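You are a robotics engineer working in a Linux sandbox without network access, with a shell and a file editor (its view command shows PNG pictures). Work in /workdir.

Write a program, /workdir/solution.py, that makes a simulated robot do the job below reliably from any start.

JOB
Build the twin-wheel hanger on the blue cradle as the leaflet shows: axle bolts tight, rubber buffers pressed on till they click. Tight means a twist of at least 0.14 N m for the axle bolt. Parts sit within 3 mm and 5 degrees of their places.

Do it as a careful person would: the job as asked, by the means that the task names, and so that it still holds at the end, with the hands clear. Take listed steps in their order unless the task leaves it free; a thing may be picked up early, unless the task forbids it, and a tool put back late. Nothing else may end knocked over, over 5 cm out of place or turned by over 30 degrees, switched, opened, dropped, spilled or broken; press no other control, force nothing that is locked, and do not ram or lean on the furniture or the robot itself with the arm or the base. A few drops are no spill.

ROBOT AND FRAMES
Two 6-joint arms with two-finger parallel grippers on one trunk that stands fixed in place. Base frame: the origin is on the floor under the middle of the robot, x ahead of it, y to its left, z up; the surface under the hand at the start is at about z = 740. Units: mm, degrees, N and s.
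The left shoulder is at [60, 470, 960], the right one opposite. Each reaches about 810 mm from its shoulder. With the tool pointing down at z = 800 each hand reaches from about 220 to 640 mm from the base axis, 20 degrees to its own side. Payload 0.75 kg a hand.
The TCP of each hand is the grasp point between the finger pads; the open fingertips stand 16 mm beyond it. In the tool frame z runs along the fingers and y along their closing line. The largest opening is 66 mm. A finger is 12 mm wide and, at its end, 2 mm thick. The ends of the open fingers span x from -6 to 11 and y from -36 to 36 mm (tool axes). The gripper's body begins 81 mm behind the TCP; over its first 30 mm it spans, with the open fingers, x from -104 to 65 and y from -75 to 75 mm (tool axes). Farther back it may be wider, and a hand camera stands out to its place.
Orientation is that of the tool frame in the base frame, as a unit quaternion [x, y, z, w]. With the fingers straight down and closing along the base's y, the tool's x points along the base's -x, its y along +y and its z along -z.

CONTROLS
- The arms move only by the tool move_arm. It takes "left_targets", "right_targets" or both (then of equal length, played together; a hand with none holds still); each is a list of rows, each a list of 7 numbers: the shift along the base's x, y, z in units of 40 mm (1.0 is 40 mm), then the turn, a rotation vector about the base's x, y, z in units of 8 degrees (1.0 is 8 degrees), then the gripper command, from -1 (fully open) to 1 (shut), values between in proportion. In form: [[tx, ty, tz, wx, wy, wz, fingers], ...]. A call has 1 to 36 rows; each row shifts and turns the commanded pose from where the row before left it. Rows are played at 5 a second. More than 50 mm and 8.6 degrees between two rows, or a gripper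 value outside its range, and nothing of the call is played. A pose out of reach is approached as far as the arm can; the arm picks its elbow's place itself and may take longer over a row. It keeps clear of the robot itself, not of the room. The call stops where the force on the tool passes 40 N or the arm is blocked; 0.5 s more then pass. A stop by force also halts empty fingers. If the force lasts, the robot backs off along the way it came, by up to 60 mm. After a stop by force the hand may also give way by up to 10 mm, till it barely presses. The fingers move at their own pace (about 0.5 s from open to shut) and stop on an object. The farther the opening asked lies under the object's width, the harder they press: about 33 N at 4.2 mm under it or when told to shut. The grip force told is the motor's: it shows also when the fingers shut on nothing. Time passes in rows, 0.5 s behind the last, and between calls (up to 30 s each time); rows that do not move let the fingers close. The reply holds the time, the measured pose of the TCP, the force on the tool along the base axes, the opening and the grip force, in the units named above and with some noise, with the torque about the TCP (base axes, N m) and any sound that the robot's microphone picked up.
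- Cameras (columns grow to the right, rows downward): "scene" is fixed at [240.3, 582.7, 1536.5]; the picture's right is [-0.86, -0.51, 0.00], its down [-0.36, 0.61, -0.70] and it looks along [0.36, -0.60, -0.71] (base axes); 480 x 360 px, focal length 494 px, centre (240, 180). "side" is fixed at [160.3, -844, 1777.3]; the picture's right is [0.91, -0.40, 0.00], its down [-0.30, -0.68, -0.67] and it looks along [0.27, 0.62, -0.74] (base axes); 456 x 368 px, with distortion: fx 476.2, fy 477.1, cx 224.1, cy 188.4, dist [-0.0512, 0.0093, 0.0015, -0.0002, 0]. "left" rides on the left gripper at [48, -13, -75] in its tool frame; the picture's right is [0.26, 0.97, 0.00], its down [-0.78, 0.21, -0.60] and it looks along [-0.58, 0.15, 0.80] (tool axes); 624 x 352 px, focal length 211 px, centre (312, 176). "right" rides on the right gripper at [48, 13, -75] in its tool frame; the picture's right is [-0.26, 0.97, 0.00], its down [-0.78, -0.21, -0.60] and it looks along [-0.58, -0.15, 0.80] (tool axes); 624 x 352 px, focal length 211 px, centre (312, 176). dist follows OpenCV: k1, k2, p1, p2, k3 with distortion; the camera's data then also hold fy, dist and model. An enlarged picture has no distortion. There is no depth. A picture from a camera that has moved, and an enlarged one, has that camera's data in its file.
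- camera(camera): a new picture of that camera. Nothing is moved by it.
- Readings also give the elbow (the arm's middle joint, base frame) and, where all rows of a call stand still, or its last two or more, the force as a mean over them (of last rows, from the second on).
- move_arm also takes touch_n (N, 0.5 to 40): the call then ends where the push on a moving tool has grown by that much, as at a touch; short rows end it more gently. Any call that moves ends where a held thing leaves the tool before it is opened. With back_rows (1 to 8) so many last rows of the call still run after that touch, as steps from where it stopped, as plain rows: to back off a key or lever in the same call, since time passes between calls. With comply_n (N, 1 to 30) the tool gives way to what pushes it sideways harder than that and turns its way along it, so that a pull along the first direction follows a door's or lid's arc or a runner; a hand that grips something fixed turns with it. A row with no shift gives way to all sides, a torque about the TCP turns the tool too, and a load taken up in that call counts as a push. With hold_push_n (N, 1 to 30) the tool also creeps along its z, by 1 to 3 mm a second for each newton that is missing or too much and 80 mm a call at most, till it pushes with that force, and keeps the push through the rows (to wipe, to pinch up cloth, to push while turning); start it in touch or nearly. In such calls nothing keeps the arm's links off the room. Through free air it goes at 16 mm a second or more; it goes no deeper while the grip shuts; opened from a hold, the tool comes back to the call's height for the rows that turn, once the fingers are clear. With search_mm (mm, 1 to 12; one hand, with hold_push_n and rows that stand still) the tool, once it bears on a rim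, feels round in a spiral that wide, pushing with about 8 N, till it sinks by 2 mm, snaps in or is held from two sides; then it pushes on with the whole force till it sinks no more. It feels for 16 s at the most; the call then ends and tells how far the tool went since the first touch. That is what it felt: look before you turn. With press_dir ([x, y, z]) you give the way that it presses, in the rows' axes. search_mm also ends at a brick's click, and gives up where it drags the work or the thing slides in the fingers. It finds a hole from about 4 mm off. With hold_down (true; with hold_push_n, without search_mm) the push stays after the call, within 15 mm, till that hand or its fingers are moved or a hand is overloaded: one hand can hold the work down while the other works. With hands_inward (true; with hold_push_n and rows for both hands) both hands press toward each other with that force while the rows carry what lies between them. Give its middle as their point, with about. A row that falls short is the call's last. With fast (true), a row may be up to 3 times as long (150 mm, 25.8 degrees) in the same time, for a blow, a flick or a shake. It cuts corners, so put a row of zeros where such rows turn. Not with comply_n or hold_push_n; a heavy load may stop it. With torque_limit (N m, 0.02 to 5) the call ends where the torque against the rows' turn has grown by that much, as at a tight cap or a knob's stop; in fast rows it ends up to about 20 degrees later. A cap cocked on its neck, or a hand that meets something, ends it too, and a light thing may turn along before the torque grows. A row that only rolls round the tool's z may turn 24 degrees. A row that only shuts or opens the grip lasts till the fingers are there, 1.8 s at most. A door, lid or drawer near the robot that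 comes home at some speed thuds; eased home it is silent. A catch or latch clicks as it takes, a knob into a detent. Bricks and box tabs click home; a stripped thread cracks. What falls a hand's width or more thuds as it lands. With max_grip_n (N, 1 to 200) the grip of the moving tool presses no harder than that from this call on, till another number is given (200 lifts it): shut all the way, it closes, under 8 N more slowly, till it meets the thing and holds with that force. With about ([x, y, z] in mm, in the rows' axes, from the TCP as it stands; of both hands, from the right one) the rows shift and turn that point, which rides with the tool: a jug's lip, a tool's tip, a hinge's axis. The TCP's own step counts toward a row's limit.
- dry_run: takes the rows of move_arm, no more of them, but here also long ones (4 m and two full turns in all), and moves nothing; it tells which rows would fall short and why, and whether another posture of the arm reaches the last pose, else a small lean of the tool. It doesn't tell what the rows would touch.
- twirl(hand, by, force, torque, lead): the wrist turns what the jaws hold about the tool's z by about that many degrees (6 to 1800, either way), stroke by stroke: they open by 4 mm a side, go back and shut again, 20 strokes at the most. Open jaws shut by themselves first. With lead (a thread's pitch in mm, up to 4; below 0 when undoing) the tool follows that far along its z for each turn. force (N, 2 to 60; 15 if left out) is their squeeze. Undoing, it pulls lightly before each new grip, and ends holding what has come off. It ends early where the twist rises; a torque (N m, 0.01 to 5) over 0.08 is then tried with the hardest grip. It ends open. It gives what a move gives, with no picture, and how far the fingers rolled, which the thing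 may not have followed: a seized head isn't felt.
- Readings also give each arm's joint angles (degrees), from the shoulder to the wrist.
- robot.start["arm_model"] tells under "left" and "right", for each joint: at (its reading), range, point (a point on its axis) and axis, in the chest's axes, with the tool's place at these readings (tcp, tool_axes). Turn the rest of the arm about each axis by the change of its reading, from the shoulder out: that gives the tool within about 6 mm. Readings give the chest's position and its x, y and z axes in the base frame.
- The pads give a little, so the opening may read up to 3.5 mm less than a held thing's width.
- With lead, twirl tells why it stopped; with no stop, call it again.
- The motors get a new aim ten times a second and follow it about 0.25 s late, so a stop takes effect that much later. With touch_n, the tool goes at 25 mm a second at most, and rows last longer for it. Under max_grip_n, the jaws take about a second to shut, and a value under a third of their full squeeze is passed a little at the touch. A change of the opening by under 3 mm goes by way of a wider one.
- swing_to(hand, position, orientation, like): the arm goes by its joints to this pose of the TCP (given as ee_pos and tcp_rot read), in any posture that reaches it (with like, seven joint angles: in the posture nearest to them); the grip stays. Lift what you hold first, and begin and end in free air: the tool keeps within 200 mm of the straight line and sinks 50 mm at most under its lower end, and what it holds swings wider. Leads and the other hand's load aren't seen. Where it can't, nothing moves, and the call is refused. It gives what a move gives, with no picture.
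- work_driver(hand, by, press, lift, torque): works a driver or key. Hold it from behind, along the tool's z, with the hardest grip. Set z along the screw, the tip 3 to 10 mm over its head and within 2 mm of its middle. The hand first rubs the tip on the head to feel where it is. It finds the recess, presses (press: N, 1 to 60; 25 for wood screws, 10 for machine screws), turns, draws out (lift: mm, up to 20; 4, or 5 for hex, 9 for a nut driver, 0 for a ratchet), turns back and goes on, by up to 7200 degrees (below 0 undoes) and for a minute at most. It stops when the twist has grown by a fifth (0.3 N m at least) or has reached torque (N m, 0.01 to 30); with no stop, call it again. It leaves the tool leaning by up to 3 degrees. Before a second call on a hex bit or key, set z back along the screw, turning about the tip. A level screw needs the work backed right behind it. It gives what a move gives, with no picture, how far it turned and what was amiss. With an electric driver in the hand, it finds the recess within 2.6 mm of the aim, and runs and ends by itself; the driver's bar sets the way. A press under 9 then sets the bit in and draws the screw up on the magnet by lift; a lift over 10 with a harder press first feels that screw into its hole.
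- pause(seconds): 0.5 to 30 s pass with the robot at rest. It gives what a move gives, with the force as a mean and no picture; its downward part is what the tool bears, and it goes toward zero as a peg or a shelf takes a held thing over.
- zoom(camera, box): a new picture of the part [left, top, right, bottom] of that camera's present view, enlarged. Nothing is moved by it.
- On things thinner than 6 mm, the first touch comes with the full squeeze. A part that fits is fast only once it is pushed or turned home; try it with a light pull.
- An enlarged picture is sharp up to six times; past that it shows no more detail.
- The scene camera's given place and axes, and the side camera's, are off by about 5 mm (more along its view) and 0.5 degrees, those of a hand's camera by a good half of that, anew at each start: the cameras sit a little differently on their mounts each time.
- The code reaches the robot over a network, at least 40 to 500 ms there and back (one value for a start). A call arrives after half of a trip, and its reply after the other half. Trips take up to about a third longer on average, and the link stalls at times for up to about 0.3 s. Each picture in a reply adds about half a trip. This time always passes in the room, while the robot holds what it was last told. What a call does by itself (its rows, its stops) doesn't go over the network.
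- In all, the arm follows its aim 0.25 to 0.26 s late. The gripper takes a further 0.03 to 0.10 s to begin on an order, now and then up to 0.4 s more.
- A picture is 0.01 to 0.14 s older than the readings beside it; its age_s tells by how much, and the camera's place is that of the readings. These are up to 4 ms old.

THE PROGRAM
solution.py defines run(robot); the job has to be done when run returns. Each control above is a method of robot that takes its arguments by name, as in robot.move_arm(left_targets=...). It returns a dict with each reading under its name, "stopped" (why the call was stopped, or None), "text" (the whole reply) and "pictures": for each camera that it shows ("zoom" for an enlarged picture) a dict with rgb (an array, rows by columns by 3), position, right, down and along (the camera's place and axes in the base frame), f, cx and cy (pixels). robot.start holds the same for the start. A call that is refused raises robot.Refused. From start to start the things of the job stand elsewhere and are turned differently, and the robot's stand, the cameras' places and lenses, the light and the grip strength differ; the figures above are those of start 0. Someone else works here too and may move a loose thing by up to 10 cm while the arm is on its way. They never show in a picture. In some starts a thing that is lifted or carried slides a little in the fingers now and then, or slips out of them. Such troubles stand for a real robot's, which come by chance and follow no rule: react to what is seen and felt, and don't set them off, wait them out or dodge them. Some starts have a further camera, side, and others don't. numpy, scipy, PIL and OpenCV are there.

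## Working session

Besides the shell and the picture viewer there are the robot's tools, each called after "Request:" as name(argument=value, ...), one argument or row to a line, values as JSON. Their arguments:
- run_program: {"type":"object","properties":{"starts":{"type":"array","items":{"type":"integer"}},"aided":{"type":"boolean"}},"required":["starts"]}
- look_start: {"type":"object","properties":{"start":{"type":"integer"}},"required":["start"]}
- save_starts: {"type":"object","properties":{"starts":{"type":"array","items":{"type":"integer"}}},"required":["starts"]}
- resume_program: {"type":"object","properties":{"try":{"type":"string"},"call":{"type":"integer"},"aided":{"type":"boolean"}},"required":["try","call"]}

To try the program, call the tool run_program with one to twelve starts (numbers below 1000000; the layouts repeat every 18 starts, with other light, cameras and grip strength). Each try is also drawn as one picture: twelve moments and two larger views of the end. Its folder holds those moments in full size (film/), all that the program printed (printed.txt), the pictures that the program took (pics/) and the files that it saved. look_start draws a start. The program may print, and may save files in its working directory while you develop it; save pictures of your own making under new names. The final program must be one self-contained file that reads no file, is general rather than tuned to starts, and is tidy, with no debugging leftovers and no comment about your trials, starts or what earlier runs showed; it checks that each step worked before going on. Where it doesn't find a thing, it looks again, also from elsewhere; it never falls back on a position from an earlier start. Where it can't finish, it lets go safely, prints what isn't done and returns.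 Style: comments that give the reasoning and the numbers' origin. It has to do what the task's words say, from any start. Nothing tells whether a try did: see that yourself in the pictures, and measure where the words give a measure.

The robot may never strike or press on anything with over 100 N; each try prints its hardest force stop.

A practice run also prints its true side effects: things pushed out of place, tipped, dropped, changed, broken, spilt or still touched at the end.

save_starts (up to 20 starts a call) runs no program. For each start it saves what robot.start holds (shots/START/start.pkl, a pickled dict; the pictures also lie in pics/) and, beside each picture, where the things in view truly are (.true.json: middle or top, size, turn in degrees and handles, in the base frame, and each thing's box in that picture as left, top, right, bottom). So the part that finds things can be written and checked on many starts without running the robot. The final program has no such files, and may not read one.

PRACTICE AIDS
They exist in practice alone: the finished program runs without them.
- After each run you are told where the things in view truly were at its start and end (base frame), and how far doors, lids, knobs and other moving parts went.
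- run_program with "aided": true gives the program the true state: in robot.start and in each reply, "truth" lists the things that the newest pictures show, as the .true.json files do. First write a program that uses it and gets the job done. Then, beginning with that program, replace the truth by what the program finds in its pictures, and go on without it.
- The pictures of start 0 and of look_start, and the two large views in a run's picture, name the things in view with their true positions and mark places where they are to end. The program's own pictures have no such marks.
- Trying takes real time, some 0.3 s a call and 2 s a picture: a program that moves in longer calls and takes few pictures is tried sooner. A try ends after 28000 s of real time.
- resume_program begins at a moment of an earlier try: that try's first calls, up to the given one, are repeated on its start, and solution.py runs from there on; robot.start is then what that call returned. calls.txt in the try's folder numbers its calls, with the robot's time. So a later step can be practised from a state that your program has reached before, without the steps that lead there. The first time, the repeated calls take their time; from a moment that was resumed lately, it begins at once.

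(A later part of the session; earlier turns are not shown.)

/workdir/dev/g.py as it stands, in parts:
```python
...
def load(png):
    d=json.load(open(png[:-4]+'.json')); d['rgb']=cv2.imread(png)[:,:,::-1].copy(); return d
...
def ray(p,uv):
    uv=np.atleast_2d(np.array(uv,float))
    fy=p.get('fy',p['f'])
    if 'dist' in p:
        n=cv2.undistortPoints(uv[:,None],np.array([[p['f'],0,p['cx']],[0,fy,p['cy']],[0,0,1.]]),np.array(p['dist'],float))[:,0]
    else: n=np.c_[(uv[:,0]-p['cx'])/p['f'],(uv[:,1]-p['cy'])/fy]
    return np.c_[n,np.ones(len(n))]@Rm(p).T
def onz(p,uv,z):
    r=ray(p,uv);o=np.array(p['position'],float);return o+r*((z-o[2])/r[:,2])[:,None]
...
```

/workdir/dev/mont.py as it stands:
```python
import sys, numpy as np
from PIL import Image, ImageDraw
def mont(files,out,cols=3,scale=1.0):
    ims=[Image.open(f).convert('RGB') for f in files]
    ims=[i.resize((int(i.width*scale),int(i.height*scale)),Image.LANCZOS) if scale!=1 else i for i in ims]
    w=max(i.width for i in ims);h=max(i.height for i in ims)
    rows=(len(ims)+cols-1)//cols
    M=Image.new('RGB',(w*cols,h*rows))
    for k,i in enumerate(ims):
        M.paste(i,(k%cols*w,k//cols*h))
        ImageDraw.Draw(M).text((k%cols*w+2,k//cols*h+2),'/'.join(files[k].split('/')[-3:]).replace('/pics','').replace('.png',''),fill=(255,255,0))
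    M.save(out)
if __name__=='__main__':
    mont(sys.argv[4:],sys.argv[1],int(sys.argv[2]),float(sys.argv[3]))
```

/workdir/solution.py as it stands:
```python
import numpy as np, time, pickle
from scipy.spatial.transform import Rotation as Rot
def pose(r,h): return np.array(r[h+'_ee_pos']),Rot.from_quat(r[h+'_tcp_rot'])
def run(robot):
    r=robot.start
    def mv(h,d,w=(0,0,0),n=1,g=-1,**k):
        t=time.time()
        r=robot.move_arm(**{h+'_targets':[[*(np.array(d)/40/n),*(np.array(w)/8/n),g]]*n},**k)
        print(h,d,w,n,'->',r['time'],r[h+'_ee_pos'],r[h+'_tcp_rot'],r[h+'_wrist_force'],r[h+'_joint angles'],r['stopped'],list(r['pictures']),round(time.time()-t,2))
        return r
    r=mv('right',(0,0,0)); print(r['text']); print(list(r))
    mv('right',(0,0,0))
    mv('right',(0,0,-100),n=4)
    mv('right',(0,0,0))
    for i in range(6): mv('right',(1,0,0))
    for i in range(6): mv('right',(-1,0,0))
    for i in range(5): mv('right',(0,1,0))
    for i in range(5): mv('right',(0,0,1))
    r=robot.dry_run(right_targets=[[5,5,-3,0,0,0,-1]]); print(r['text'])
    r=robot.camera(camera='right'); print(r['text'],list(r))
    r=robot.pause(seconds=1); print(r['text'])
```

```bash
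cd /workdir; D=$(ls -d runs/* | tail -1); cat $D/printed.txt | cut -c1-260; ls $D/pics | head -20; head -5 $D/calls.txt
```

```text
right (0, 0, 0) (0, 0, 0) 1 -> 0.9 [374.3, -311.2, 1041.1] [-0.002, 1.0, -0.004, -0.008] [0.2, -0.1, 0.5] [26.8, -0.6, 0.0, 94.3, 0.0, 87.4, 26.6] None [] 0.73
time: 0.9
left_ee_pos: [282.7, 59.8, 1053.8]
left_tcp_rot: [0.003, 1.0, 0.01, -0.005]
left_wrist_force: [-0.4, -0.8, 0.7]
left_mean force: [0.34, -0.82, 0.32]
left_moment: [0.02, 0.0, -0.01]
left_gripper_width: 65.9
left_finger_force: 0.1
left_joint angles: [61.5, 23.5, 0.0, 58.4, 0.0, 99.4, 61.2]
left_elbow: [143.1, 317.1, 1211.1]
right_ee_pos: [374.3, -311.2, 1041.1]
right_tcp_rot: [-0.002, 1.0, -0.004, -0.008]
right_wrist_force: [0.2, -0.1, 0.5]
right_mean force: [0.12, -0.06, 0.11]
right_moment: [0.01, -0.01, -0.02]
right_gripper_width: 65.9
right_finger_force: 0.1
right_joint angles: [26.8, -0.6, 0.0, 94.3, 0.0, 87.4, 26.6]
right_elbow: [110.0, -444.1, 1261.2]
right joints allow a turn about the tool's z of: [140.0, -200.0]
chest position: [-0.1, -0.3, 960.0]
chest axes: [[1.0, 0.0, 0.0], [0.0, 1.0, 0.0], [0.0, 0.0, 1.0]]
['stopped', 'text', 'time', 'left_ee_pos', 'left_tcp_rot', 'left_wrist_force', 'left_mean force', 'left_moment', 'left_gripper_width', 'left_finger_force', 'left_joint angles', 'left_elbow', 'right_ee_pos', 'right_tcp_rot', 'right_wrist_force', 'right_mean for
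right (0, 0, 0) (0, 0, 0) 1 -> 1.8 [374.3, -311.2, 1041.1] [-0.002, 1.0, -0.004, -0.009] [0.1, -0.4, -0.5] [26.8, -0.6, 0.0, 94.3, 0.0, 87.4, 26.6] None [] 0.73
right (0, 0, -100) (0, 0, 0) 4 -> 3.4 [373.2, -312.4, 946.3] [-0.001, 1.0, -0.003, -0.004] [0.6, 0.5, 0.5] [26.8, 2.7, 0.0, 109.0, 0.0, 68.9, 26.6] None [] 1.25
right (0, 0, 0) (0, 0, 0) 1 -> 4.4 [372.8, -312.3, 945.8] [-0.001, 1.0, -0.003, -0.004] [0.2, 0.0, 0.9] [26.8, 2.7, 0.0, 109.1, 0.0, 68.8, 26.6] None [] 0.72
right (1, 0, 0) (0, 0, 0) 1 -> 5.3 [372.7, -312.6, 943.6] [-0.001, 1.0, -0.004, -0.007] [-0.2, 0.4, 0.2] [26.8, 3.1, 0.0, 109.1, 0.0, 68.8, 26.6] None [] 0.77
right (1, 0, 0) (0, 0, 0) 1 -> 6.3 [372.8, -312.5, 942.6] [-0.001, 1.0, -0.004, -0.008] [-0.7, -0.2, 0.4] [26.7, 3.2, 0.0, 109.1, 0.0, 68.8, 26.6] None [] 1.05
right (1, 0, 0) (0, 0, 0) 1 -> 7.3 [372.7, -312.5, 941.5] [-0.002, 1.0, -0.005, -0.01] [-2.0, -0.9, -0.4] [26.7, 3.4, 0.0, 109.0, 0.0, 68.8, 26.5] None [] 0.64
right (1, 0, 0) (0, 0, 0) 1 -> 8.2 [373.3, -312.1, 940.8] [-0.002, 1.0, -0.005, -0.01] [-2.5, -0.4, -0.2] [26.7, 3.6, 0.0, 108.9, 0.0, 68.8, 26.5] None [] 0.72
right (1, 0, 0) (0, 0, 0) 1 -> 9.2 [374.4, -311.8, 941.8] [-0.002, 1.0, -0.005, -0.01] [-2.1, -1.2, -1.3] [26.7, 3.7, 0.0, 108.6, 0.0, 69.0, 26.5] None [] 0.68
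right (1, 0, 0) (0, 0, 0) 1 -> 10.2 [375.6, -312.6, 942.4] [-0.002, 1.0, -0.005, -0.01] [-2.5, 0.0, -0.5] [26.6, 3.8, 0.0, 108.3, 0.0, 69.1, 26.3] None [] 0.55
right (-1, 0, 0) (0, 0, 0) 1 -> 11.2 [375.8, -312.5, 942.5] [-0.002, 1.0, -0.005, -0.01] [-1.3, -0.8, 0.0] [26.5, 3.8, 0.0, 108.3, 0.0, 69.1, 26.3] None [] 0.6
right (-1, 0, 0) (0, 0, 0) 1 -> 12.1 [376.2, -312.1, 942.5] [-0.002, 1.0, -0.004, -0.009] [0.1, 1.2, 0.5] [26.5, 3.8, 0.0, 108.3, 0.0, 69.0, 26.3] None [] 1.16
right (-1, 0, 0) (0, 0, 0) 1 -> 13.1 [376.2, -312.1, 942.4] [-0.002, 1.0, -0.004, -0.008] [1.1, 1.3, 0.6] [26.5, 3.8, 0.0, 108.3, 0.0, 68.9, 26.3] None [] 0.7
right (-1, 0, 0) (0, 0, 0) 1 -> 14.0 [376.1, -312.1, 942.3] [-0.002, 1.0, -0.004, -0.009] [1.9, 0.0, 0.4] [26.5, 3.8, 0.0, 108.4, 0.0, 68.9, 26.3] None [] 0.74
right (-1, 0, 0) (0, 0, 0) 1 -> 15.0 [375.8, -312.4, 942.0] [-0.002, 1.0, -0.005, -0.009] [1.2, 1.0, 0.7] [26.6, 3.8, 0.0, 108.4, 0.0, 68.9, 26.3] None [] 0.72
right (-1, 0, 0) (0, 0, 0) 1 -> 16.0 [374.7, -312.8, 941.2] [-0.002, 1.0, -0.005, -0.011] [2.4, 0.7, -0.2] [26.6, 3.8, 0.0, 108.6, 0.0, 68.9, 26.3] None [] 0.76
right (0, 1, 0) (0, 0, 0) 1 -> 16.9 [374.5, -312.5, 941.2] [-0.002, 1.0, -0.005, -0.011] [1.4, 0.7, -0.1] [26.6, 3.8, 0.0, 108.6, 0.0, 68.9, 26.3] None [] 0.74
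right (0, 1, 0) (0, 0, 0) 1 -> 17.9 [375.0, -312.1, 941.1] [-0.002, 1.0, -0.005, -0.01] [1.5, 0.4, 0.7] [26.7, 3.8, 0.0, 108.7, 0.0, 68.8, 26.4] None [] 1.16
right (0, 1, 0) (0, 0, 0) 1 -> 18.8 [373.9, -310.6, 940.7] [-0.002, 1.0, -0.005, -0.01] [0.4, -0.4, -0.1] [26.9, 3.8, 0.0, 108.7, 0.0, 68.8, 26.7] None [] 0.79
right (0, 1, 0) (0, 0, 0) 1 -> 19.8 [373.8, -310.4, 940.7] [-0.002, 1.0, -0.005, -0.01] [-0.5, -0.4, 0.0] [27.0, 3.8, 0.0, 108.7, 0.0, 68.8, 26.7] None [] 0.77
right (0, 1, 0) (0, 0, 0) 1 -> 20.8 [373.2, -309.2, 940.8] [-0.002, 1.0, -0.005, -0.01] [0.0, -0.1, 0.3] [27.2, 3.8, 0.0, 108.7, 0.0, 68.8, 27.0] None [] 0.65
right (0, 0, 1) (0, 0, 0) 1 -> 21.7 [373.0, -309.0, 940.9] [-0.002, 1.0, -0.005, -0.01] [-0.6, -0.8, 0.1] [27.2, 3.8, 0.0, 108.7, 0.0, 68.8, 27.0] None [] 0.8
right (0, 0, 1) (0, 0, 0) 1 -> 22.7 [372.5, -308.8, 941.1] [-0.002, 1.0, -0.006, -0.011] [-0.8, -1.1, -1.4] [27.3, 3.8, 0.0, 108.6, 0.0, 69.0, 27.0] None [] 0.63
right (0, 0, 1) (0, 0, 0) 1 -> 23.6 [372.0, -309.0, 941.1] [-0.002, 1.0, -0.006, -0.012] [-1.9, -1.0, -0.5] [27.3, 3.8, 0.0, 108.6, 0.0, 69.2, 27.1] None [] 1.0
right (0, 0, 1) (0, 0, 0) 1 -> 24.6 [371.6, -309.2, 941.4] [-0.002, 1.0, -0.007, -0.013] [-0.5, -0.7, -1.4] [27.3, 3.8, 0.0, 108.6, 0.0, 69.4, 27.1] None [] 0.72
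right (0, 0, 1) (0, 0, 0) 1 -> 25.6 [371.0, -309.5, 941.8] [-0.002, 1.0, -0.008, -0.015] [-0.8, -1.2, -0.6] [27.3, 3.8, 0.0, 108.5, 0.0, 69.6, 27.1] None [] 0.73
right hand would fall short: row 1 (row 1: joint 2 at its end (1 is at the shoulder); short by 32.0 mm and 0.0 degrees; no clear posture reaches the last pose from here; it does with the tool turned by [21.0, -21.0, 0.0] degrees about the base axes)
taken ['stopped', 'text', 'taken', 'truth', 'pictures']
time: 27.9
left_ee_pos: [282.6, 60.0, 1053.5]
left_tcp_rot: [0.003, 1.0, 0.011, -0.005]
left_wrist_force: [0.2, -0.5, 0.3]
left_mean force: [-0.18, -0.23, -0.02]
left_moment: [0.01, 0.02, 0.0]
left_gripper_width: 65.9
left_finger_force: 0.0
left_joint angles: [61.5, 23.5, 0.0, 58.5, 0.0, 99.3, 61.2]
left_elbow: [143.1, 317.1, 1211.1]
right_ee_pos: [371.4, -309.3, 942.3]
right_tcp_rot: [-0.002, 1.0, -0.008, -0.014]
right_wrist_force: [-0.7, 0.7, -1.2]
right_mean force: [-0.45, -0.54, -1.05]
right_moment: [0.01, -0.04, 0.03]
right_gripper_width: 65.9
right_finger_force: 0.1
right_joint angles: [27.3, 3.8, 0.0, 108.4, 0.0, 69.7, 27.1]
right_elbow: [130.1, -434.1, 1255.1]
chest position: [-0.1, -0.3, 960.0]
chest axes: [[1.0, 0.0, 0.0], [0.0, 1.0, 0.0], [0.0, 0.0, 1.0]]
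000_left.json
000_left.png
000_right.json
000_right.png
000_scene.json
000_scene.png
000_side.json
000_side.png
032_right.json
032_right.png
1 0.9 s move_arm
2 1.8 s move_arm
3 3.4 s move_arm
4 4.4 s move_arm
5 5.3 s move_arm
```

```bash
cd /workdir; cat > dev/kin.py <<'EOF'
import time
import pickle
import numpy as np
import cv2
from scipy.spatial.transform import Rotation as Rot

UP = np.array([0.0, 0.0, 1.0])
def unit(v):
    v = np.asarray(v, float)
    return v / np.linalg.norm(v, axis=-1, keepdims=True)
def rot(v):
    return Rot.from_rotvec(np.asarray(v, float), degrees=True).as_matrix()
def rotvec(R):
    return Rot.from_matrix(R).as_rotvec(degrees=True)
def rz(a): return rot([0, 0, a])
def ry(a): return rot([0, a, 0])
def rx(a): return rot([a, 0, 0])
def pose(p=(0, 0, 0), R=None):
    T = np.eye(4); T[:3, 3] = p
    if R is not None: T[:3, :3] = R
    return T
def inv(T): return pose(-T[:3, :3].T @ T[:3, 3], T[:3, :3].T)
def app(T, X): return np.asarray(X, float) @ T[:3, :3].T + T[:3, 3]
def wrap(a): return (a + 180.0) % 360.0 - 180.0
UPPER, OFFSET, FORE, HAND = np.hypot(300, 60), np.degrees(np.arctan2(60, 300)), 300.0, 199.75
SH = {'left': np.array([60, 470, 960.]), 'right': np.array([60, -470, 960.])}
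SG = {'left': np.array([-1, 1, 1, -1, 1, -1.]), 'right': np.ones(6)}
def fk(h, q):
    R1 = rz(q[0]); R2 = R1 @ ry(q[1] + OFFSET); R3 = R1 @ ry(q[1] + q[2])
    R = R3 @ rz(q[3]) @ ry(q[4]) @ rz(q[5])
    return pose(SH[h] + UPPER * R2[:, 2] + FORE * R3[:, 2] + HAND * R[:, 2], R)
def ik(h, T):
    w = T[:3, 3] - HAND * T[:3, 2] - SH[h]
    d = np.linalg.norm(w)
    if d > UPPER + FORE - .01: return None
    q1 = np.degrees(np.arctan2(w[1], w[0]))
    e = np.degrees(np.arctan2(np.hypot(w[0], w[1]), w[2]))
    a = np.degrees(np.arccos((UPPER**2 + d*d - FORE**2) / (2*UPPER*d)))
    b = np.degrees(np.arccos((FORE**2 + d*d - UPPER**2) / (2*FORE*d)))
    M = (rz(q1) @ ry(e + b)).T @ T[:3, :3]
    return np.array([q1, e - a - OFFSET, a + b + OFFSET, np.degrees(np.arctan2(M[1, 2], M[0, 2])),
                     np.degrees(np.arccos(M[2, 2])), np.degrees(np.arctan2(M[2, 1], -M[2, 0]))])
def tool(yaw, lean):
    return rz(yaw) @ ry(180 - lean)
def radial(h, p): return np.degrees(np.arctan2(p[1] - SH[h][1], p[0] - SH[h][0]))
def readpose(r, h): return pose(r[h + '_ee_pos'], Rot.from_quat(r[h + '_tcp_rot']).as_matrix())
def readq(r, h): return np.delete(np.array(r[h + '_joint angles']), 2) * SG[h]
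def rows_between(Ts, g):
    return [[*((b[:3, 3] - a[:3, 3]) / 40), *(rotvec(b[:3, :3] @ a[:3, :3].T) / 8), g] for a, b in zip(Ts, Ts[1:])]
EOF
cat > dev/e1.py <<'EOF'
LOG=[]
class Arm:
    def __init__(s,robot,h): s.robot=robot; s.h=h; s.r=robot.start; s.u=ik(h,readpose(s.r,h)); s.g=-1
    def goq(s,q,speed=30,n=None,**k):
        a,b=fk(s.h,s.u),fk(s.h,q)
        n=n or int(max(np.linalg.norm(a[:3,3]-b[:3,3])/speed,np.linalg.norm(rotvec(a[:3,:3].T@b[:3,:3]))/6,abs(q-s.u).max()/6))+1
        s.play([s.u+(q-s.u)*(i+1)/n for i in range(n)],**k)
    def play(s,qs,**k):
        rows=rows_between([fk(s.h,q) for q in [s.u]+list(qs)],s.g)
        for i in range(0,len(rows),36): s.r=s.robot.move_arm(**{s.h+'_targets':rows[i:i+36]},**k)
        s.u=np.array(qs[-1])
        LOG.append(dict(kind='move',h=s.h,u=s.u.copy(),r={k:v for k,v in s.r.items() if k!='pictures'}))
    def go(s,p,lean,dyaw=0,**k):
        q=ik(s.h,pose(p,tool(radial(s.h,p)+dyaw,lean)))
        if q is None or q[1]>68: print('unreach',p,lean,q); return False
        s.goq(q,**k)
        print(s.h,p,lean,dyaw,'u',q.round(1),'u-q',(q-ik(s.h,readpose(s.r,s.h))).round(2),s.r[s.h+'_wrist_force'],s.r['stopped'])
        return True
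    def pic(s,X=None,z=3,cam=None):
        cam=cam or s.h
        if X is None:
            r=s.robot.camera(camera=cam); p=r['pictures'][cam]; s.last=p
        else:
            p=s.last if cam==s.h else s.robot.start['pictures'][cam]
            c=(np.array(X)-p['position'])@np.array([p['right'],p['down'],p['along']]).T
            u,v=c[:2]/c[2]*p['f']+[p['cx'],p['cy']]; H,W=p['rgb'].shape[:2]
            w,h=W/z/2,H/z/2; u=np.clip(u,w,W-w); v=np.clip(v,h,H-h)
            r=s.robot.zoom(camera=cam,box=[float(u-w),float(v-h),float(u+w),float(v+h)]); p=r['pictures']['zoom']
        LOG.append(dict(kind='pic',h=s.h,cam=cam,zoom=X is not None,u=s.u.copy(),p=p,r={k:v for k,v in s.r.items() if k!='pictures'}))
EOF
cat > dev/x.py <<'EOF'
def run(robot):
    L,R=Arm(robot,'left'),Arm(robot,'right')
    C=np.array([536,-3,752.]);F=np.array([592,225,767.]);B=np.array([560,-195,765.])
    for p,lean,dy in (([520,190,900],5,0),([540,230,840],25,0),([560,200,850],15,40),([540,150,860],20,60),([480,40,900],10,30),([500,30,830],35,0)):
        if L.go(p,lean,dy): L.pic(); L.pic(F if p[1]>100 else C,1.8)
    L.pic([500,30,900],3,'scene'); L.pic([500,30,900],3,'side')
    L.go([400,300,950],0,0)
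    L.pic([400,300,1020],3,'side')
    for p,lean,dy in (([480,-30,880],20,0),([520,-40,810],40,0),([520,-190,900],5,-20),([540,-200,830],30,0),([560,-290,810],20,0),([420,-240,810],0,40),([410,-346,810],20,0)):
        if R.go(p,lean,dy): R.pic(); R.pic(C if p[1]>-100 else B if p[1]>-220 else [581,-300,747] if p[0]>500 else [407,-231,747] if p[1]>-300 else [410,-346,749],1.8 if p[1]>-220 else 4)
        if p[1]==-200: R.pic([540,-200,900],4,'scene');R.pic([540,-200,900],4,'side')
    R.g=1; R.goq(R.u,n=5); R.pic(); R.pic(readpose(R.r,'right')[:3,3],3)
    pickle.dump(LOG,open('log.pkl','wb'))
EOF
cat dev/kin.py dev/e1.py dev/x.py > solution.py; python3 - <<'EOF'
import sys; sys.path.insert(0,'dev')
from kin import *
for s in range(0,18,4):
    st=pickle.load(open(f'shots/{s}/start.pkl','rb'))
    for h in SH: print(h,(ik(h,readpose(st,h))-readq(st,h)).round(2),(fk(h,readq(st,h))[:3,3]-st[h+'_ee_pos']).round(1), end=' ')
    print()
    for h in SH:
        p=st['pictures'][h]; Tc=pose(p['position'],np.array([p['right'],p['down'],p['along']]).T)
        print('    ',(inv(readpose(st,h))@Tc)[:3].round(3).tolist())
EOF
```

```text
left [ 0.    0.   -0.01  0.1   0.14  0.05] [-0.1 -0.6 -0. ] right [ 0.   -0.09  0.19  0.   -0.18 -0.03] [0.2 0.1 0.4] 
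     [[0.258, -0.775, -0.578, 48.116], [0.966, 0.208, 0.152, -12.644], [0.003, -0.597, 0.802, -74.521]]
     [[-0.256, -0.775, -0.577, 47.236], [0.967, -0.204, -0.155, 12.393], [0.002, -0.597, 0.802, -73.854]]
left [ 0.03 -0.12  0.14  0.01 -0.02 -0.03] [ 0.  -0.5 -0.3] right [ 0.02 -0.13  0.11  0.06 -0.05 -0.02] [ 0.5 -0.  -0.3] 
     [[0.257, -0.775, -0.577, 48.068], [0.966, 0.207, 0.152, -12.59], [0.001, -0.597, 0.802, -74.598]]
     [[-0.256, -0.775, -0.578, 47.661], [0.967, -0.204, -0.154, 11.992], [0.001, -0.598, 0.801, -73.801]]
left [-0.04 -0.14  0.14  0.15 -0.06  0.  ] [ 0.  -0.3 -0.6] right [-0.02 -0.11  0.11  0.07 -0.03  0.04] [ 0.5  0.2 -0.1] 
     [[0.257, -0.776, -0.576, 48.018], [0.966, 0.207, 0.153, -12.491], [0.001, -0.596, 0.803, -74.591]]
     [[-0.256, -0.775, -0.578, 47.281], [0.967, -0.204, -0.154, 12.646], [0.001, -0.598, 0.801, -73.69]]
left [-0.01 -0.1   0.14  0.13 -0.06  0.03] [-0.1 -0.5 -0. ] right [-0.   -0.12  0.13 -0.05 -0.04 -0.04] [ 0.2  0.5 -0.2] 
     [[0.258, -0.776, -0.575, 48.265], [0.966, 0.207, 0.155, -13.043], [-0.001, -0.596, 0.803, -74.565]]
     [[-0.256, -0.776, -0.577, 48.287], [0.967, -0.205, -0.152, 13.503], [-0.0, -0.597, 0.802, -74.145]]
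left [-0.01 -0.02 -0.01  0.01  0.02 -0.07] [ 0.1 -0.  -0.2] right [ 0.04 -0.06  0.12 -0.02 -0.03  0.11] [0.5 0.1 0.2] 
     [[0.256, -0.775, -0.578, 48.066], [0.967, 0.206, 0.153, -12.642], [0.0, -0.598, 0.801, -74.527]]
     [[-0.255, -0.775, -0.578, 47.436], [0.967, -0.206, -0.151, 12.095], [-0.002, -0.598, 0.802, -73.748]]
```

Request:
run_program(
  starts=[0],
)

```text
start 0: the program ran to its end; ended at 50 s after 48 calls; force stops 0; side effects: none; picture: runs/004_start0/film.png
truly, at the start (base frame, mm): hanger frame middle [592.0, 225.0, 767.0], turned -76.0 degrees; nylon wheel middle [421.0, 29.0, 749.0], turned 155.0 degrees; brass bush middle [598.0, -167.0, 773.0], turned -84.0 degrees; axle washer middle [548.0, -172.0, 770.0], turned -84.0 degrees; nylon wheel middle [410.0, -346.0, 749.0], turned 171.0 degrees; brass bush middle [603.0, -219.0, 773.0], turned -84.0 degrees; axle washer middle [553.0, -224.0, 770.0], turned -84.0 degrees; axle bolt middle [581.0, -300.0, 747.0], turned -135.0 degrees; rubber buffer middle [498.0, -177.0, 769.0], turned -84.0 degrees; axle bolt middle [407.0, -231.0, 747.0], turned -14.0 degrees; rubber buffer middle [503.0, -229.0, 769.0], turned -84.0 degrees; coil spring middle [395.0, -430.0, 751.0], turned -95.0 degrees; nylon guide middle [485.0, -395.0, 753.0], turned -84.0 degrees; nylon guide middle [475.0, -455.0, 753.0], turned -98.0 degrees; axle board middle [575.0, -195.0, 756.0], turned -84.0 degrees; latch plate middle [595.0, -435.0, 749.0], turned -87.0 degrees
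truly, at the end (base frame, mm): hanger frame middle [592.0, 225.0, 767.0], turned -76.0 degrees; nylon wheel middle [421.0, 29.0, 749.0], turned 155.0 degrees; brass bush middle [598.0, -167.0, 773.0], turned -84.0 degrees; axle washer middle [548.0, -172.0, 770.0], turned -84.0 degrees; nylon wheel middle [410.0, -346.0, 749.0], turned 171.0 degrees; brass bush middle [603.0, -219.0, 773.0], turned -84.0 degrees; axle washer middle [553.0, -224.0, 770.0], turned -84.0 degrees; axle bolt middle [581.0, -300.0, 747.0], turned -135.0 degrees; rubber buffer middle [498.0, -177.0, 769.0], turned -84.0 degrees; axle bolt middle [407.0, -231.0, 747.0], turned -14.0 degrees; rubber buffer middle [503.0, -229.0, 769.0], turned -84.0 degrees; coil spring middle [395.0, -430.0, 751.0], turned -95.0 degrees; nylon guide middle [485.0, -395.0, 753.0], turned -84.0 degrees; nylon guide middle [475.0, -455.0, 753.0], turned -98.0 degrees; latch plate middle [595.0, -435.0, 749.0], turned -87.0 degrees; axle board middle [575.0, -195.0, 756.0], turned -84.0 degrees
left [520, 190, 900] 5 0 u [-31.3  36.9  65.6  -0.   72.5   0. ] u-q [-0.45  0.84 -0.46  1.33 -0.52 -0.34] [0.7, -1.2, 1.1] None
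left [540, 230, 840] 25 0 u [-26.6  30.4  93.6   0.   31.1  -0. ] u-q [-0.35 -0.66 -0.62  2.9  -0.45 -2.74] [2.8, -2.4, -1.3] None
left [560, 200, 850] 15 40 u [-32.   42.3  66.9  11.8  60.4 -48.5] u-q [-0.4   1.51 -2.98  0.71  1.72 -0.82] [-2.2, 1.8, -0.4] None
left [540, 150, 860] 20 60 u [-39.9  45.7  59.6  19.8  67.6 -72.7] u-q [-0.16  1.43 -3.23  0.06  2.03 -0.16] [-3.4, 2.1, 0.1] None
left [480, 40, 900] 10 30 u [-47.4  51.2  39.7   5.3  80.6 -32.2] u-q [-0.35  1.27 -2.88  0.51  1.38  0.19] [-3.4, 4.5, -0.7] None
left [500, 30, 830] 35 0 u [-45.   42.4  77.1   0.   25.5   0. ] u-q [-0.08 -1.2  -0.37  2.99 -0.37 -2.65] [2.1, -3.5, -2.1] None
left [400, 300, 950] 0 0 u [-26.6   7.3 102.3   0.   70.5   0. ] u-q [-0.49  0.05  0.19  1.31 -0.55 -1.17] [1.9, -2.0, -0.2] None
right [480, -30, 880] 20 0 u [46.3 43.  60.7  0.  56.3  0. ] u-q [ 0.43  0.64 -2.75 -0.83  1.15  0.41] [-4.1, -1.8, 0.0] None
right [520, -40, 810] 40 0 u [43.1 44.5 79.7  0.  15.8  0. ] u-q [-0.    0.27 -0.76 -1.72  0.36  1.89] [1.1, 0.7, 1.6] None
right [520, -190, 900] 5 -20 u [32.  37.2 65.1 -1.8 73.  21.1] u-q [ 0.05 -1.25 -1.44 -0.37  0.9   0.72] [-0.1, -0.2, -0.8] None
right [540, -200, 830] 30 0 u [29.4 32.1 94.6 -0.  23.3  0. ] u-q [-0.12 -0.89 -0.77 -1.31  0.17  1.13] [2.4, 2.0, -1.6] None
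right [560, -290, 810] 20 0 u [19.8 34.6 91.2  0.  34.2 -0. ] u-q [-0.09  0.85 -2.38 -0.89  1.38  0.66] [-3.1, -1.2, 0.3] None
right [420, -240, 810] 0 40 u [ 32.6  27.8 100.9   0.   51.3 -40. ] u-q [ 0.82 -1.16  0.25 -1.21 -0.31  0.78] [2.6, 1.6, -0.5] None
right [410, -346, 810] 20 0 u [ 19.5  12.8 130.8  -0.   16.4   0. ] u-q [ 0.16  0.   -0.7  -2.42  0.27  3.2 ] [2.0, 0.3, -2.1] None
```

```bash
cd /workdir; D=$(ls -d runs/* | tail -1); ls $D; ls $D/pics | grep png | tr '\n' ' '
```

```text
calls.txt
film
film.png
log.pkl
pics
printed.txt
solution.py
000_left.png 000_right.png 000_scene.png 000_side.png 002_left.png 003_zoom.png 006_left.png 007_zoom.png 009_left.png 010_zoom.png 013_left.png 014_zoom.png 016_left.png 017_zoom.png 020_left.png 021_zoom.png 022_zoom.png 023_zoom.png 025_zoom.png 028_right.png 029_zoom.png 031_right.png 032_zoom.png 035_right.png 036_zoom.png 038_right.png 039_zoom.png 040_zoom.png 041_zoom.png 044_right.png 045_zoom.png 047_right.png 048_zoom.png 051_right.png 052_zoom.png 054_right.png 055_zoom.png 
```

```bash
cd /workdir; P=runs/004_start0/pics; python3 dev/mont.py dev/m.png 3 1 $P/00[2-9]*.png $P/01*.png $P/02[0-5]*.png;  python3 dev/mont.py dev/m2.png 3 1 $P/029*.png $P/03[1-9]*.png $P/04*.png $P/05[245]*.png
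```

```text
(no output)
```

View /workdir/dev/m.png

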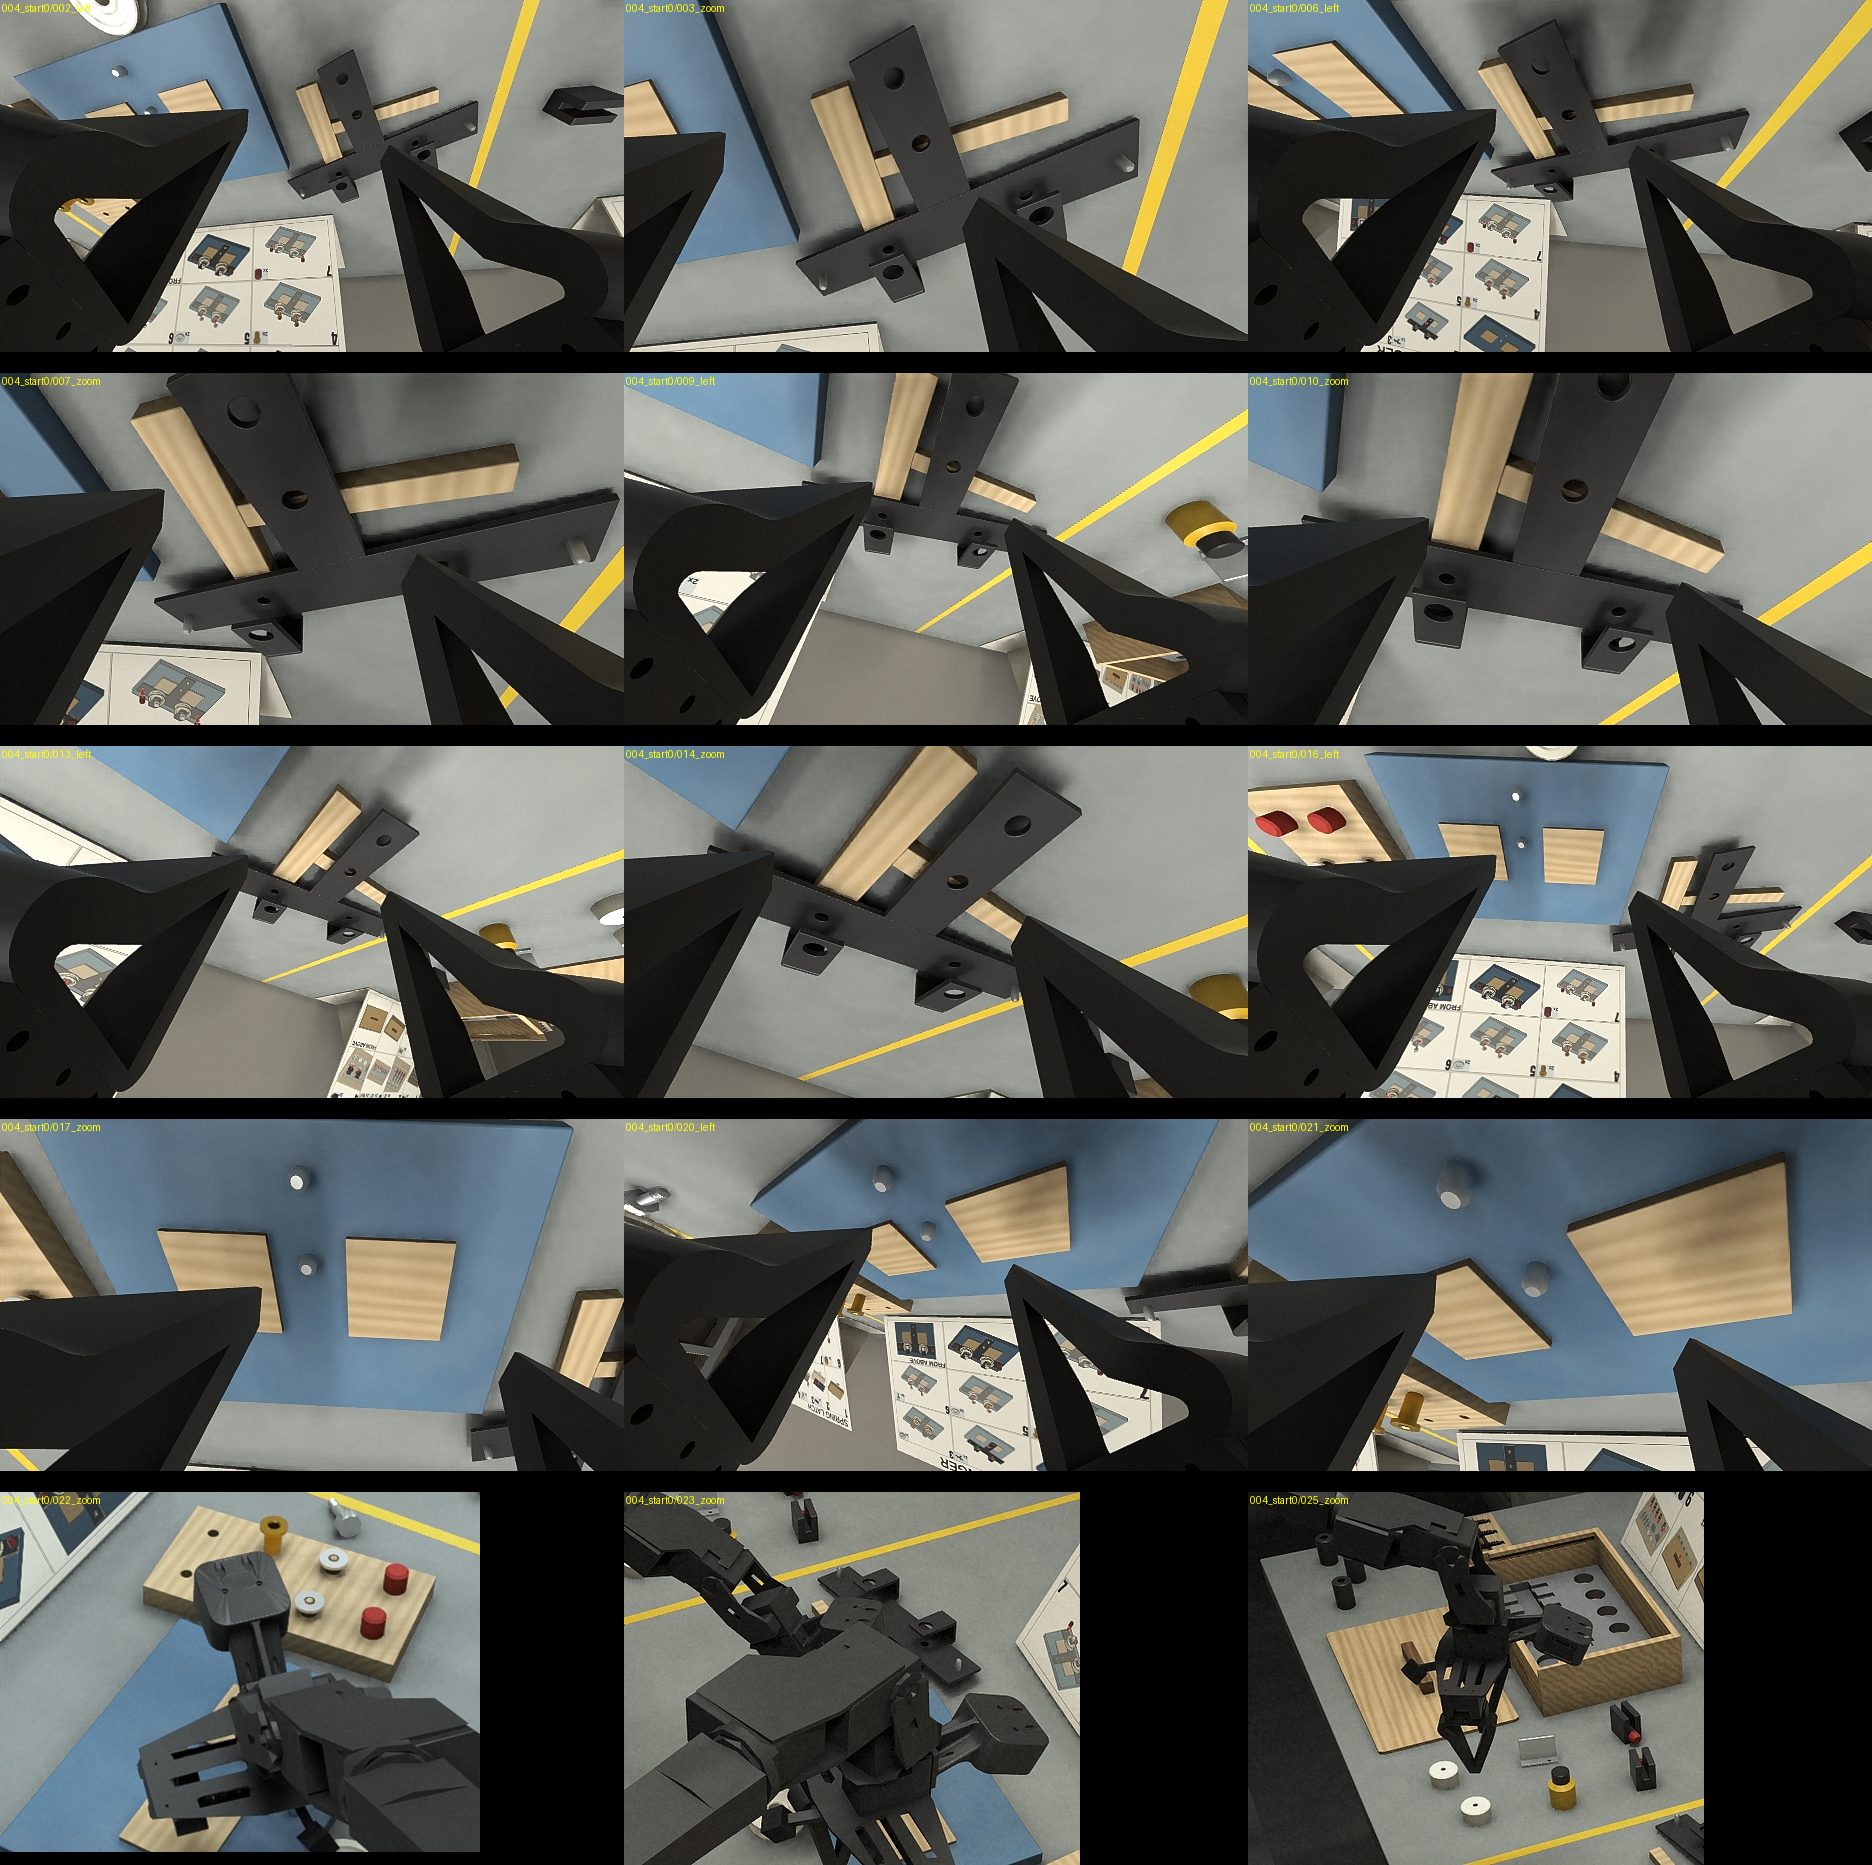

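View /workdir/dev/m2.png

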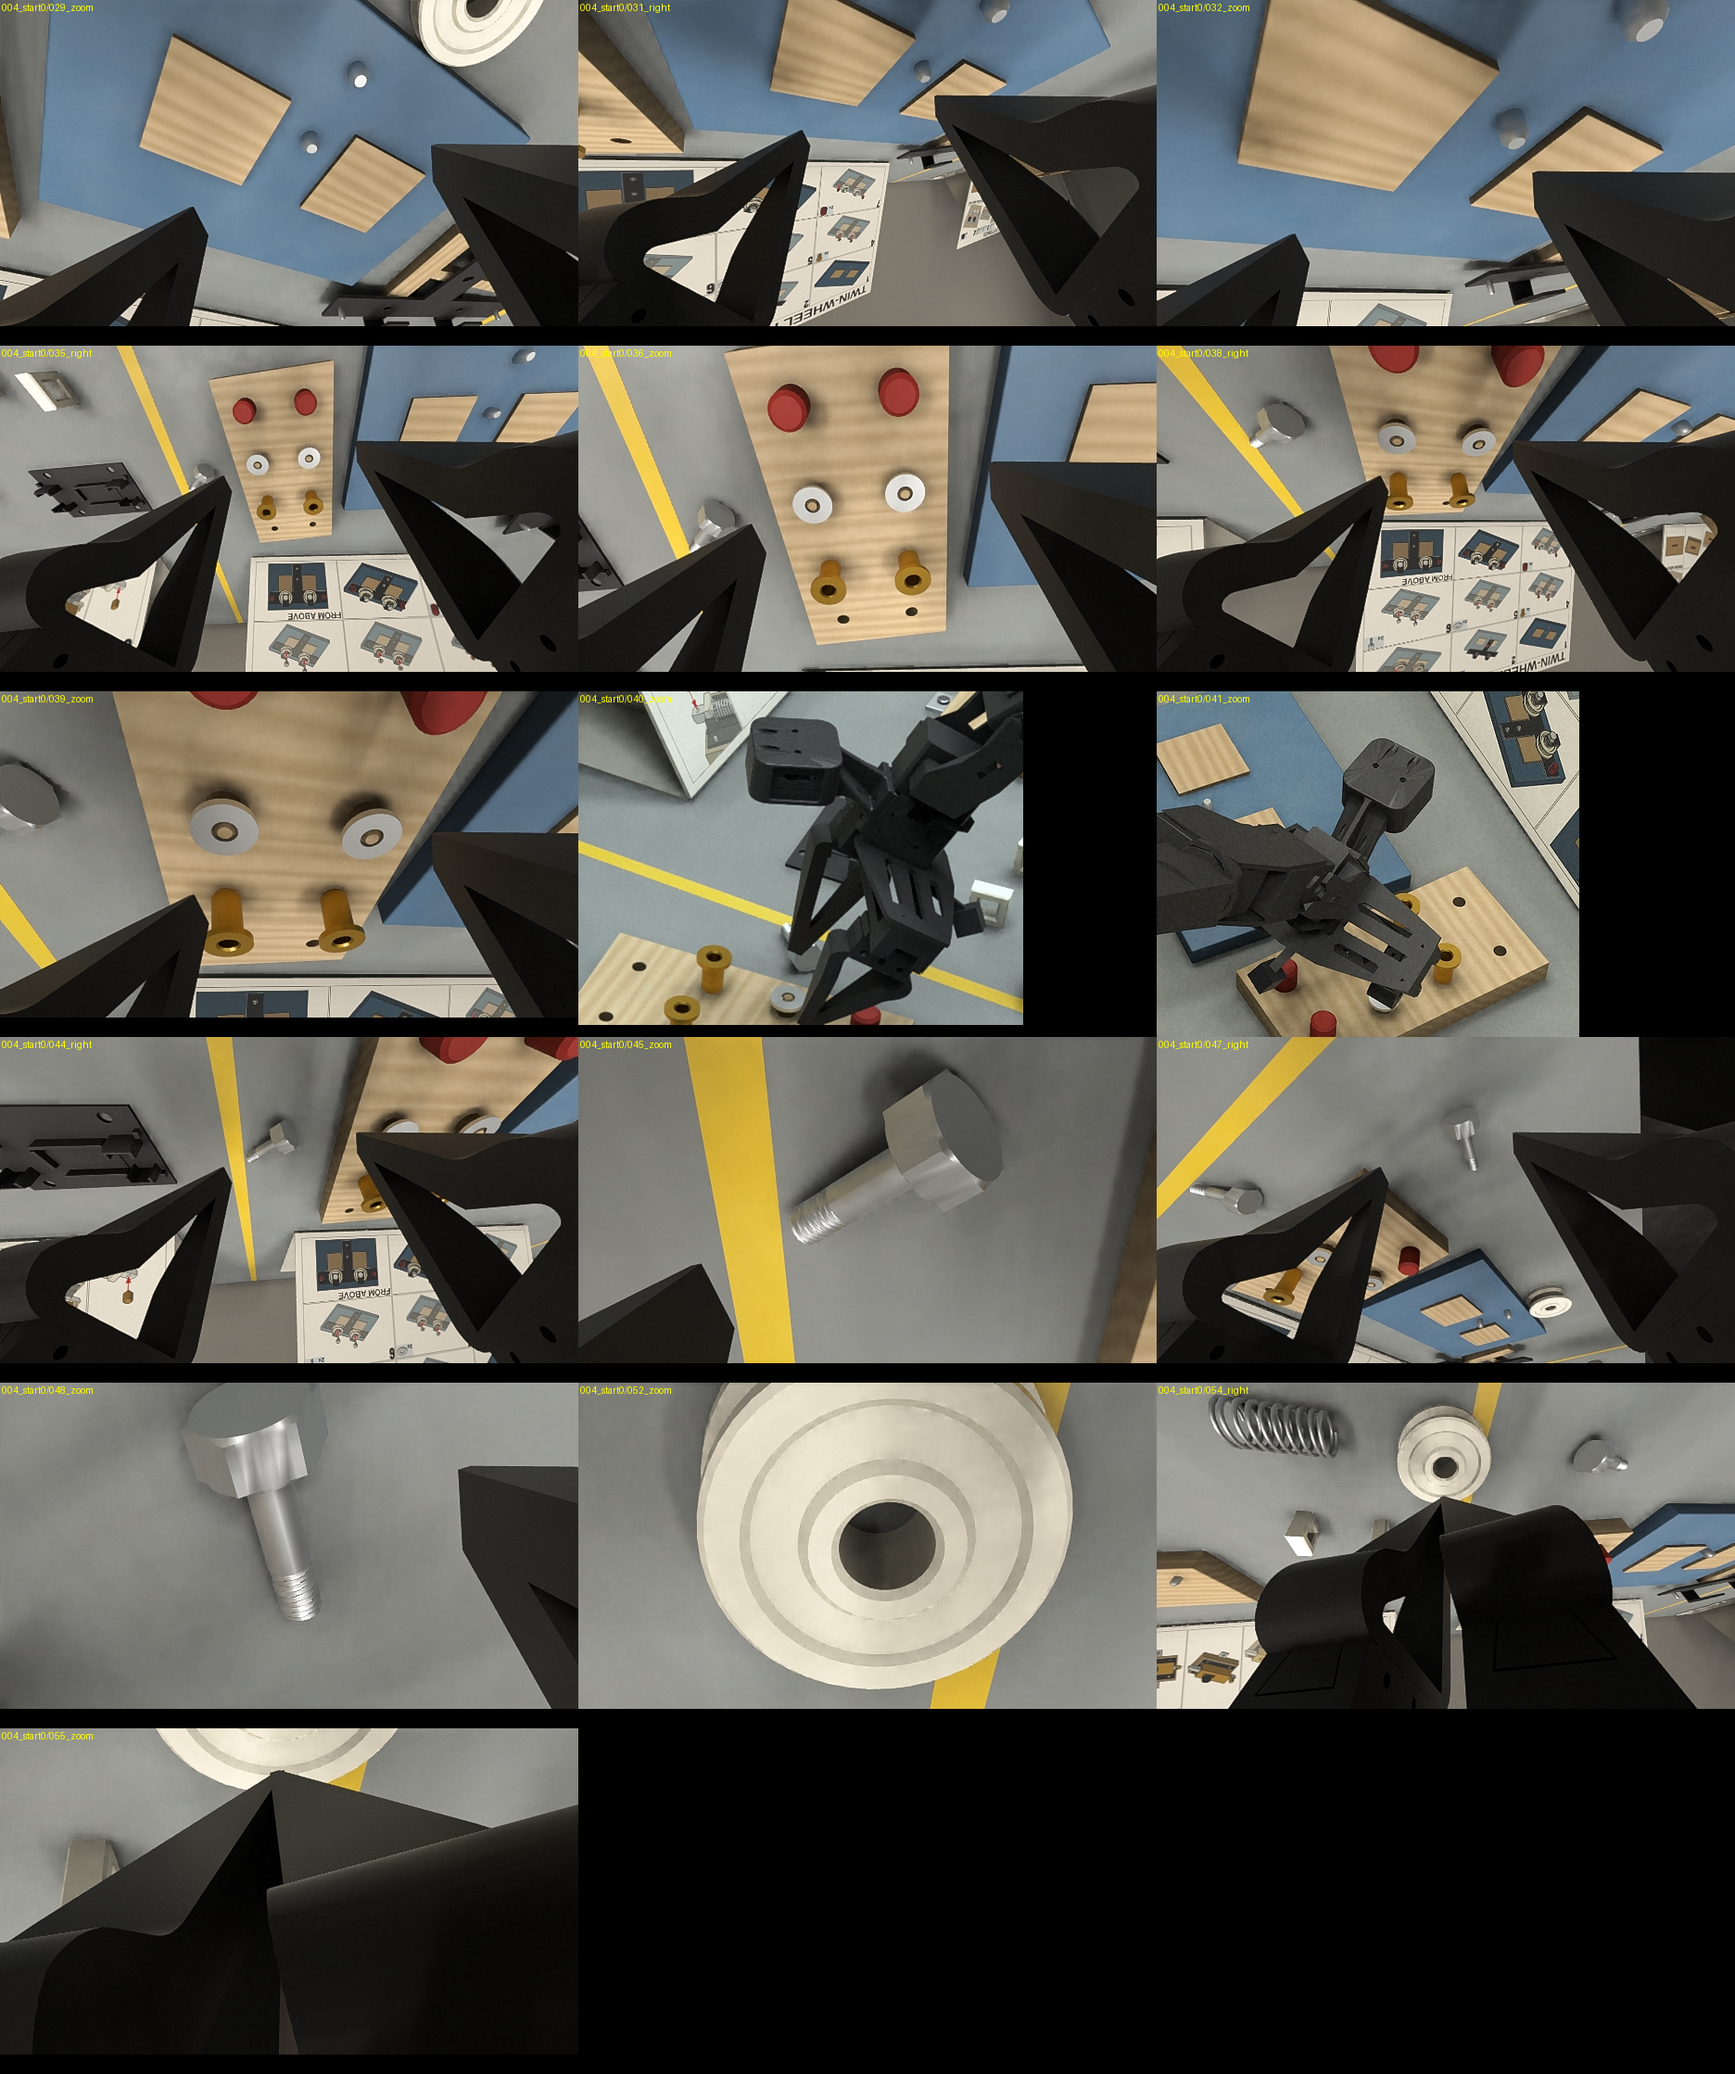

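```bash
cd /workdir; python3 - <<'EOF'
import sys; sys.path.insert(0,'dev')
from g import *
from kin import *
np.set_printoptions(precision=1,suppress=True,linewidth=200)
P='runs/002_start0/pics/'
p=load(P+'009_zoom.png')
o=np.array([960,720])
for z in (750,752):
  print('cradle',onz(p,np.array([[1009,946],[1250,1063],[1412,810]])-o,z))
print('cradle bottom',onz(p,np.array([[1010,957],[1249,1076]])-o,740))
print('pads',onz(p,np.array([[1176,879],[1256,912],[1214,976],[1132,938],[1246,786],[1323,817],[1287,872],[1208,837]])-o,756))
print('pins',onz(p,np.array([[1251,880],[1308,905]])-o,762))
print('wheel',onz(p,np.array([[1359,975]])-o,758))
p=load(P+'010_zoom.png')
T=inv(pose([575,-195,740],rz(-84+90)))
print('board',app(T,onz(p,[[104,60],[449,160],[385,291],[24,178]],760)))
print('holes',app(T,onz(p,[[125,99],[86,157]],760)))
print('bush',app(T,onz(p,[[214,87],[176,148]],787)))
print('wash',app(T,onz(p,[[301,135],[265,197]],771)))
print('buf',app(T,onz(p,[[392,154],[359,217]],779)))
p=load(P+'008_zoom.png')
o=np.array([480,720])
T=inv(pose([592,225,767],rz(-76+90)@ry(6)))
def onpl(p,uv,z):
    r=ray(p,np.array(uv)-o)@T[:3,:3].T; c=app(T,p['position']); return c+r*((z-c[2])/r[:,2])[:,None]
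print('frame',onpl(p,[[709,744],[765,755],[624,1066],[559,1049],[862,908],[848,959],[689,922],[711,875],[766,913],[828,927]],-10))
print('top',onpl(p,[[656,787],[717,799],[702,825],[642,811],[692,808],[591,913],[657,928],[640,956],[575,940],[628,939]],14))
print('stud',onpl(p,[[728,751],[593,1030]],0))
EOF
```

```text
cradle [[ 625.6  120.6  750. ]
 [ 446.9  118.9  750. ]
 [ 446.2 -126.2  750. ]]
cradle [[ 624.6  121.8  752. ]
 [ 446.3  120.1  752. ]
 [ 445.7 -124.4  752. ]]
cradle bottom [[624.8 121.9 740. ]
 [445.6 121.6 740. ]]
pads [[557.1  19.5 756. ]
 [496.9  17.  756. ]
 [495.8  76.8 756. ]
 [556.9  77.6 756. ]
 [557.1 -81.3 756. ]
 [496.1 -82.5 756. ]
 [494.9 -24.5 756. ]
 [556.9 -24.7 756. ]]
pins [[510.7  -1.2 762. ]
 [468.   -1.5 762. ]]
wheel [[415.5  30.1 758. ]]
board [[  93.3  -54.    20. ]
 [-105.6  -54.6   20. ]
 [-104.6   52.2   20. ]
 [  93.8   52.2   20. ]]
holes [[ 69.9 -28.4  20. ]
 [ 70.6  23.6  20. ]]
bush [[ 19.5 -27.9  47. ]
 [ 20.   25.3  47. ]]
wash [[-30.7 -28.6  31. ]
 [-29.8  24.3  31. ]]
buf [[-80.9 -25.6  39. ]
 [-80.2  26.5  39. ]]
frame [[  68.  -122.3  -10. ]
 [  23.4 -121.2  -10. ]
 [  19.9  122.7  -10. ]
 [  64.2  122.3  -10. ]
 [ -85.8  -14.7  -10. ]
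 [ -88.9   22.8  -10. ]
 [  21.5   20.8  -10. ]
 [  21.6  -16.4  -10. ]
 [ -25.7    3.   -10. ]
 [ -68.9    3.7  -10. ]]
top [[ 76.6 -60.8  14. ]
 [ 30.4 -60.3  14. ]
 [ 31.9 -37.8  14. ]
 [ 77.4 -39.7  14. ]
 [ 44.4 -49.5  14. ]
 [ 75.3  42.3  14. ]
 [ 28.5  42.7  14. ]
 [ 30.5  63.7  14. ]
 [ 76.4  62.7  14. ]
 [ 43.3  54.3  14. ]]
stud [[  46.4 -111.7    0. ]
 [  44.1  110.1    0. ]]
```

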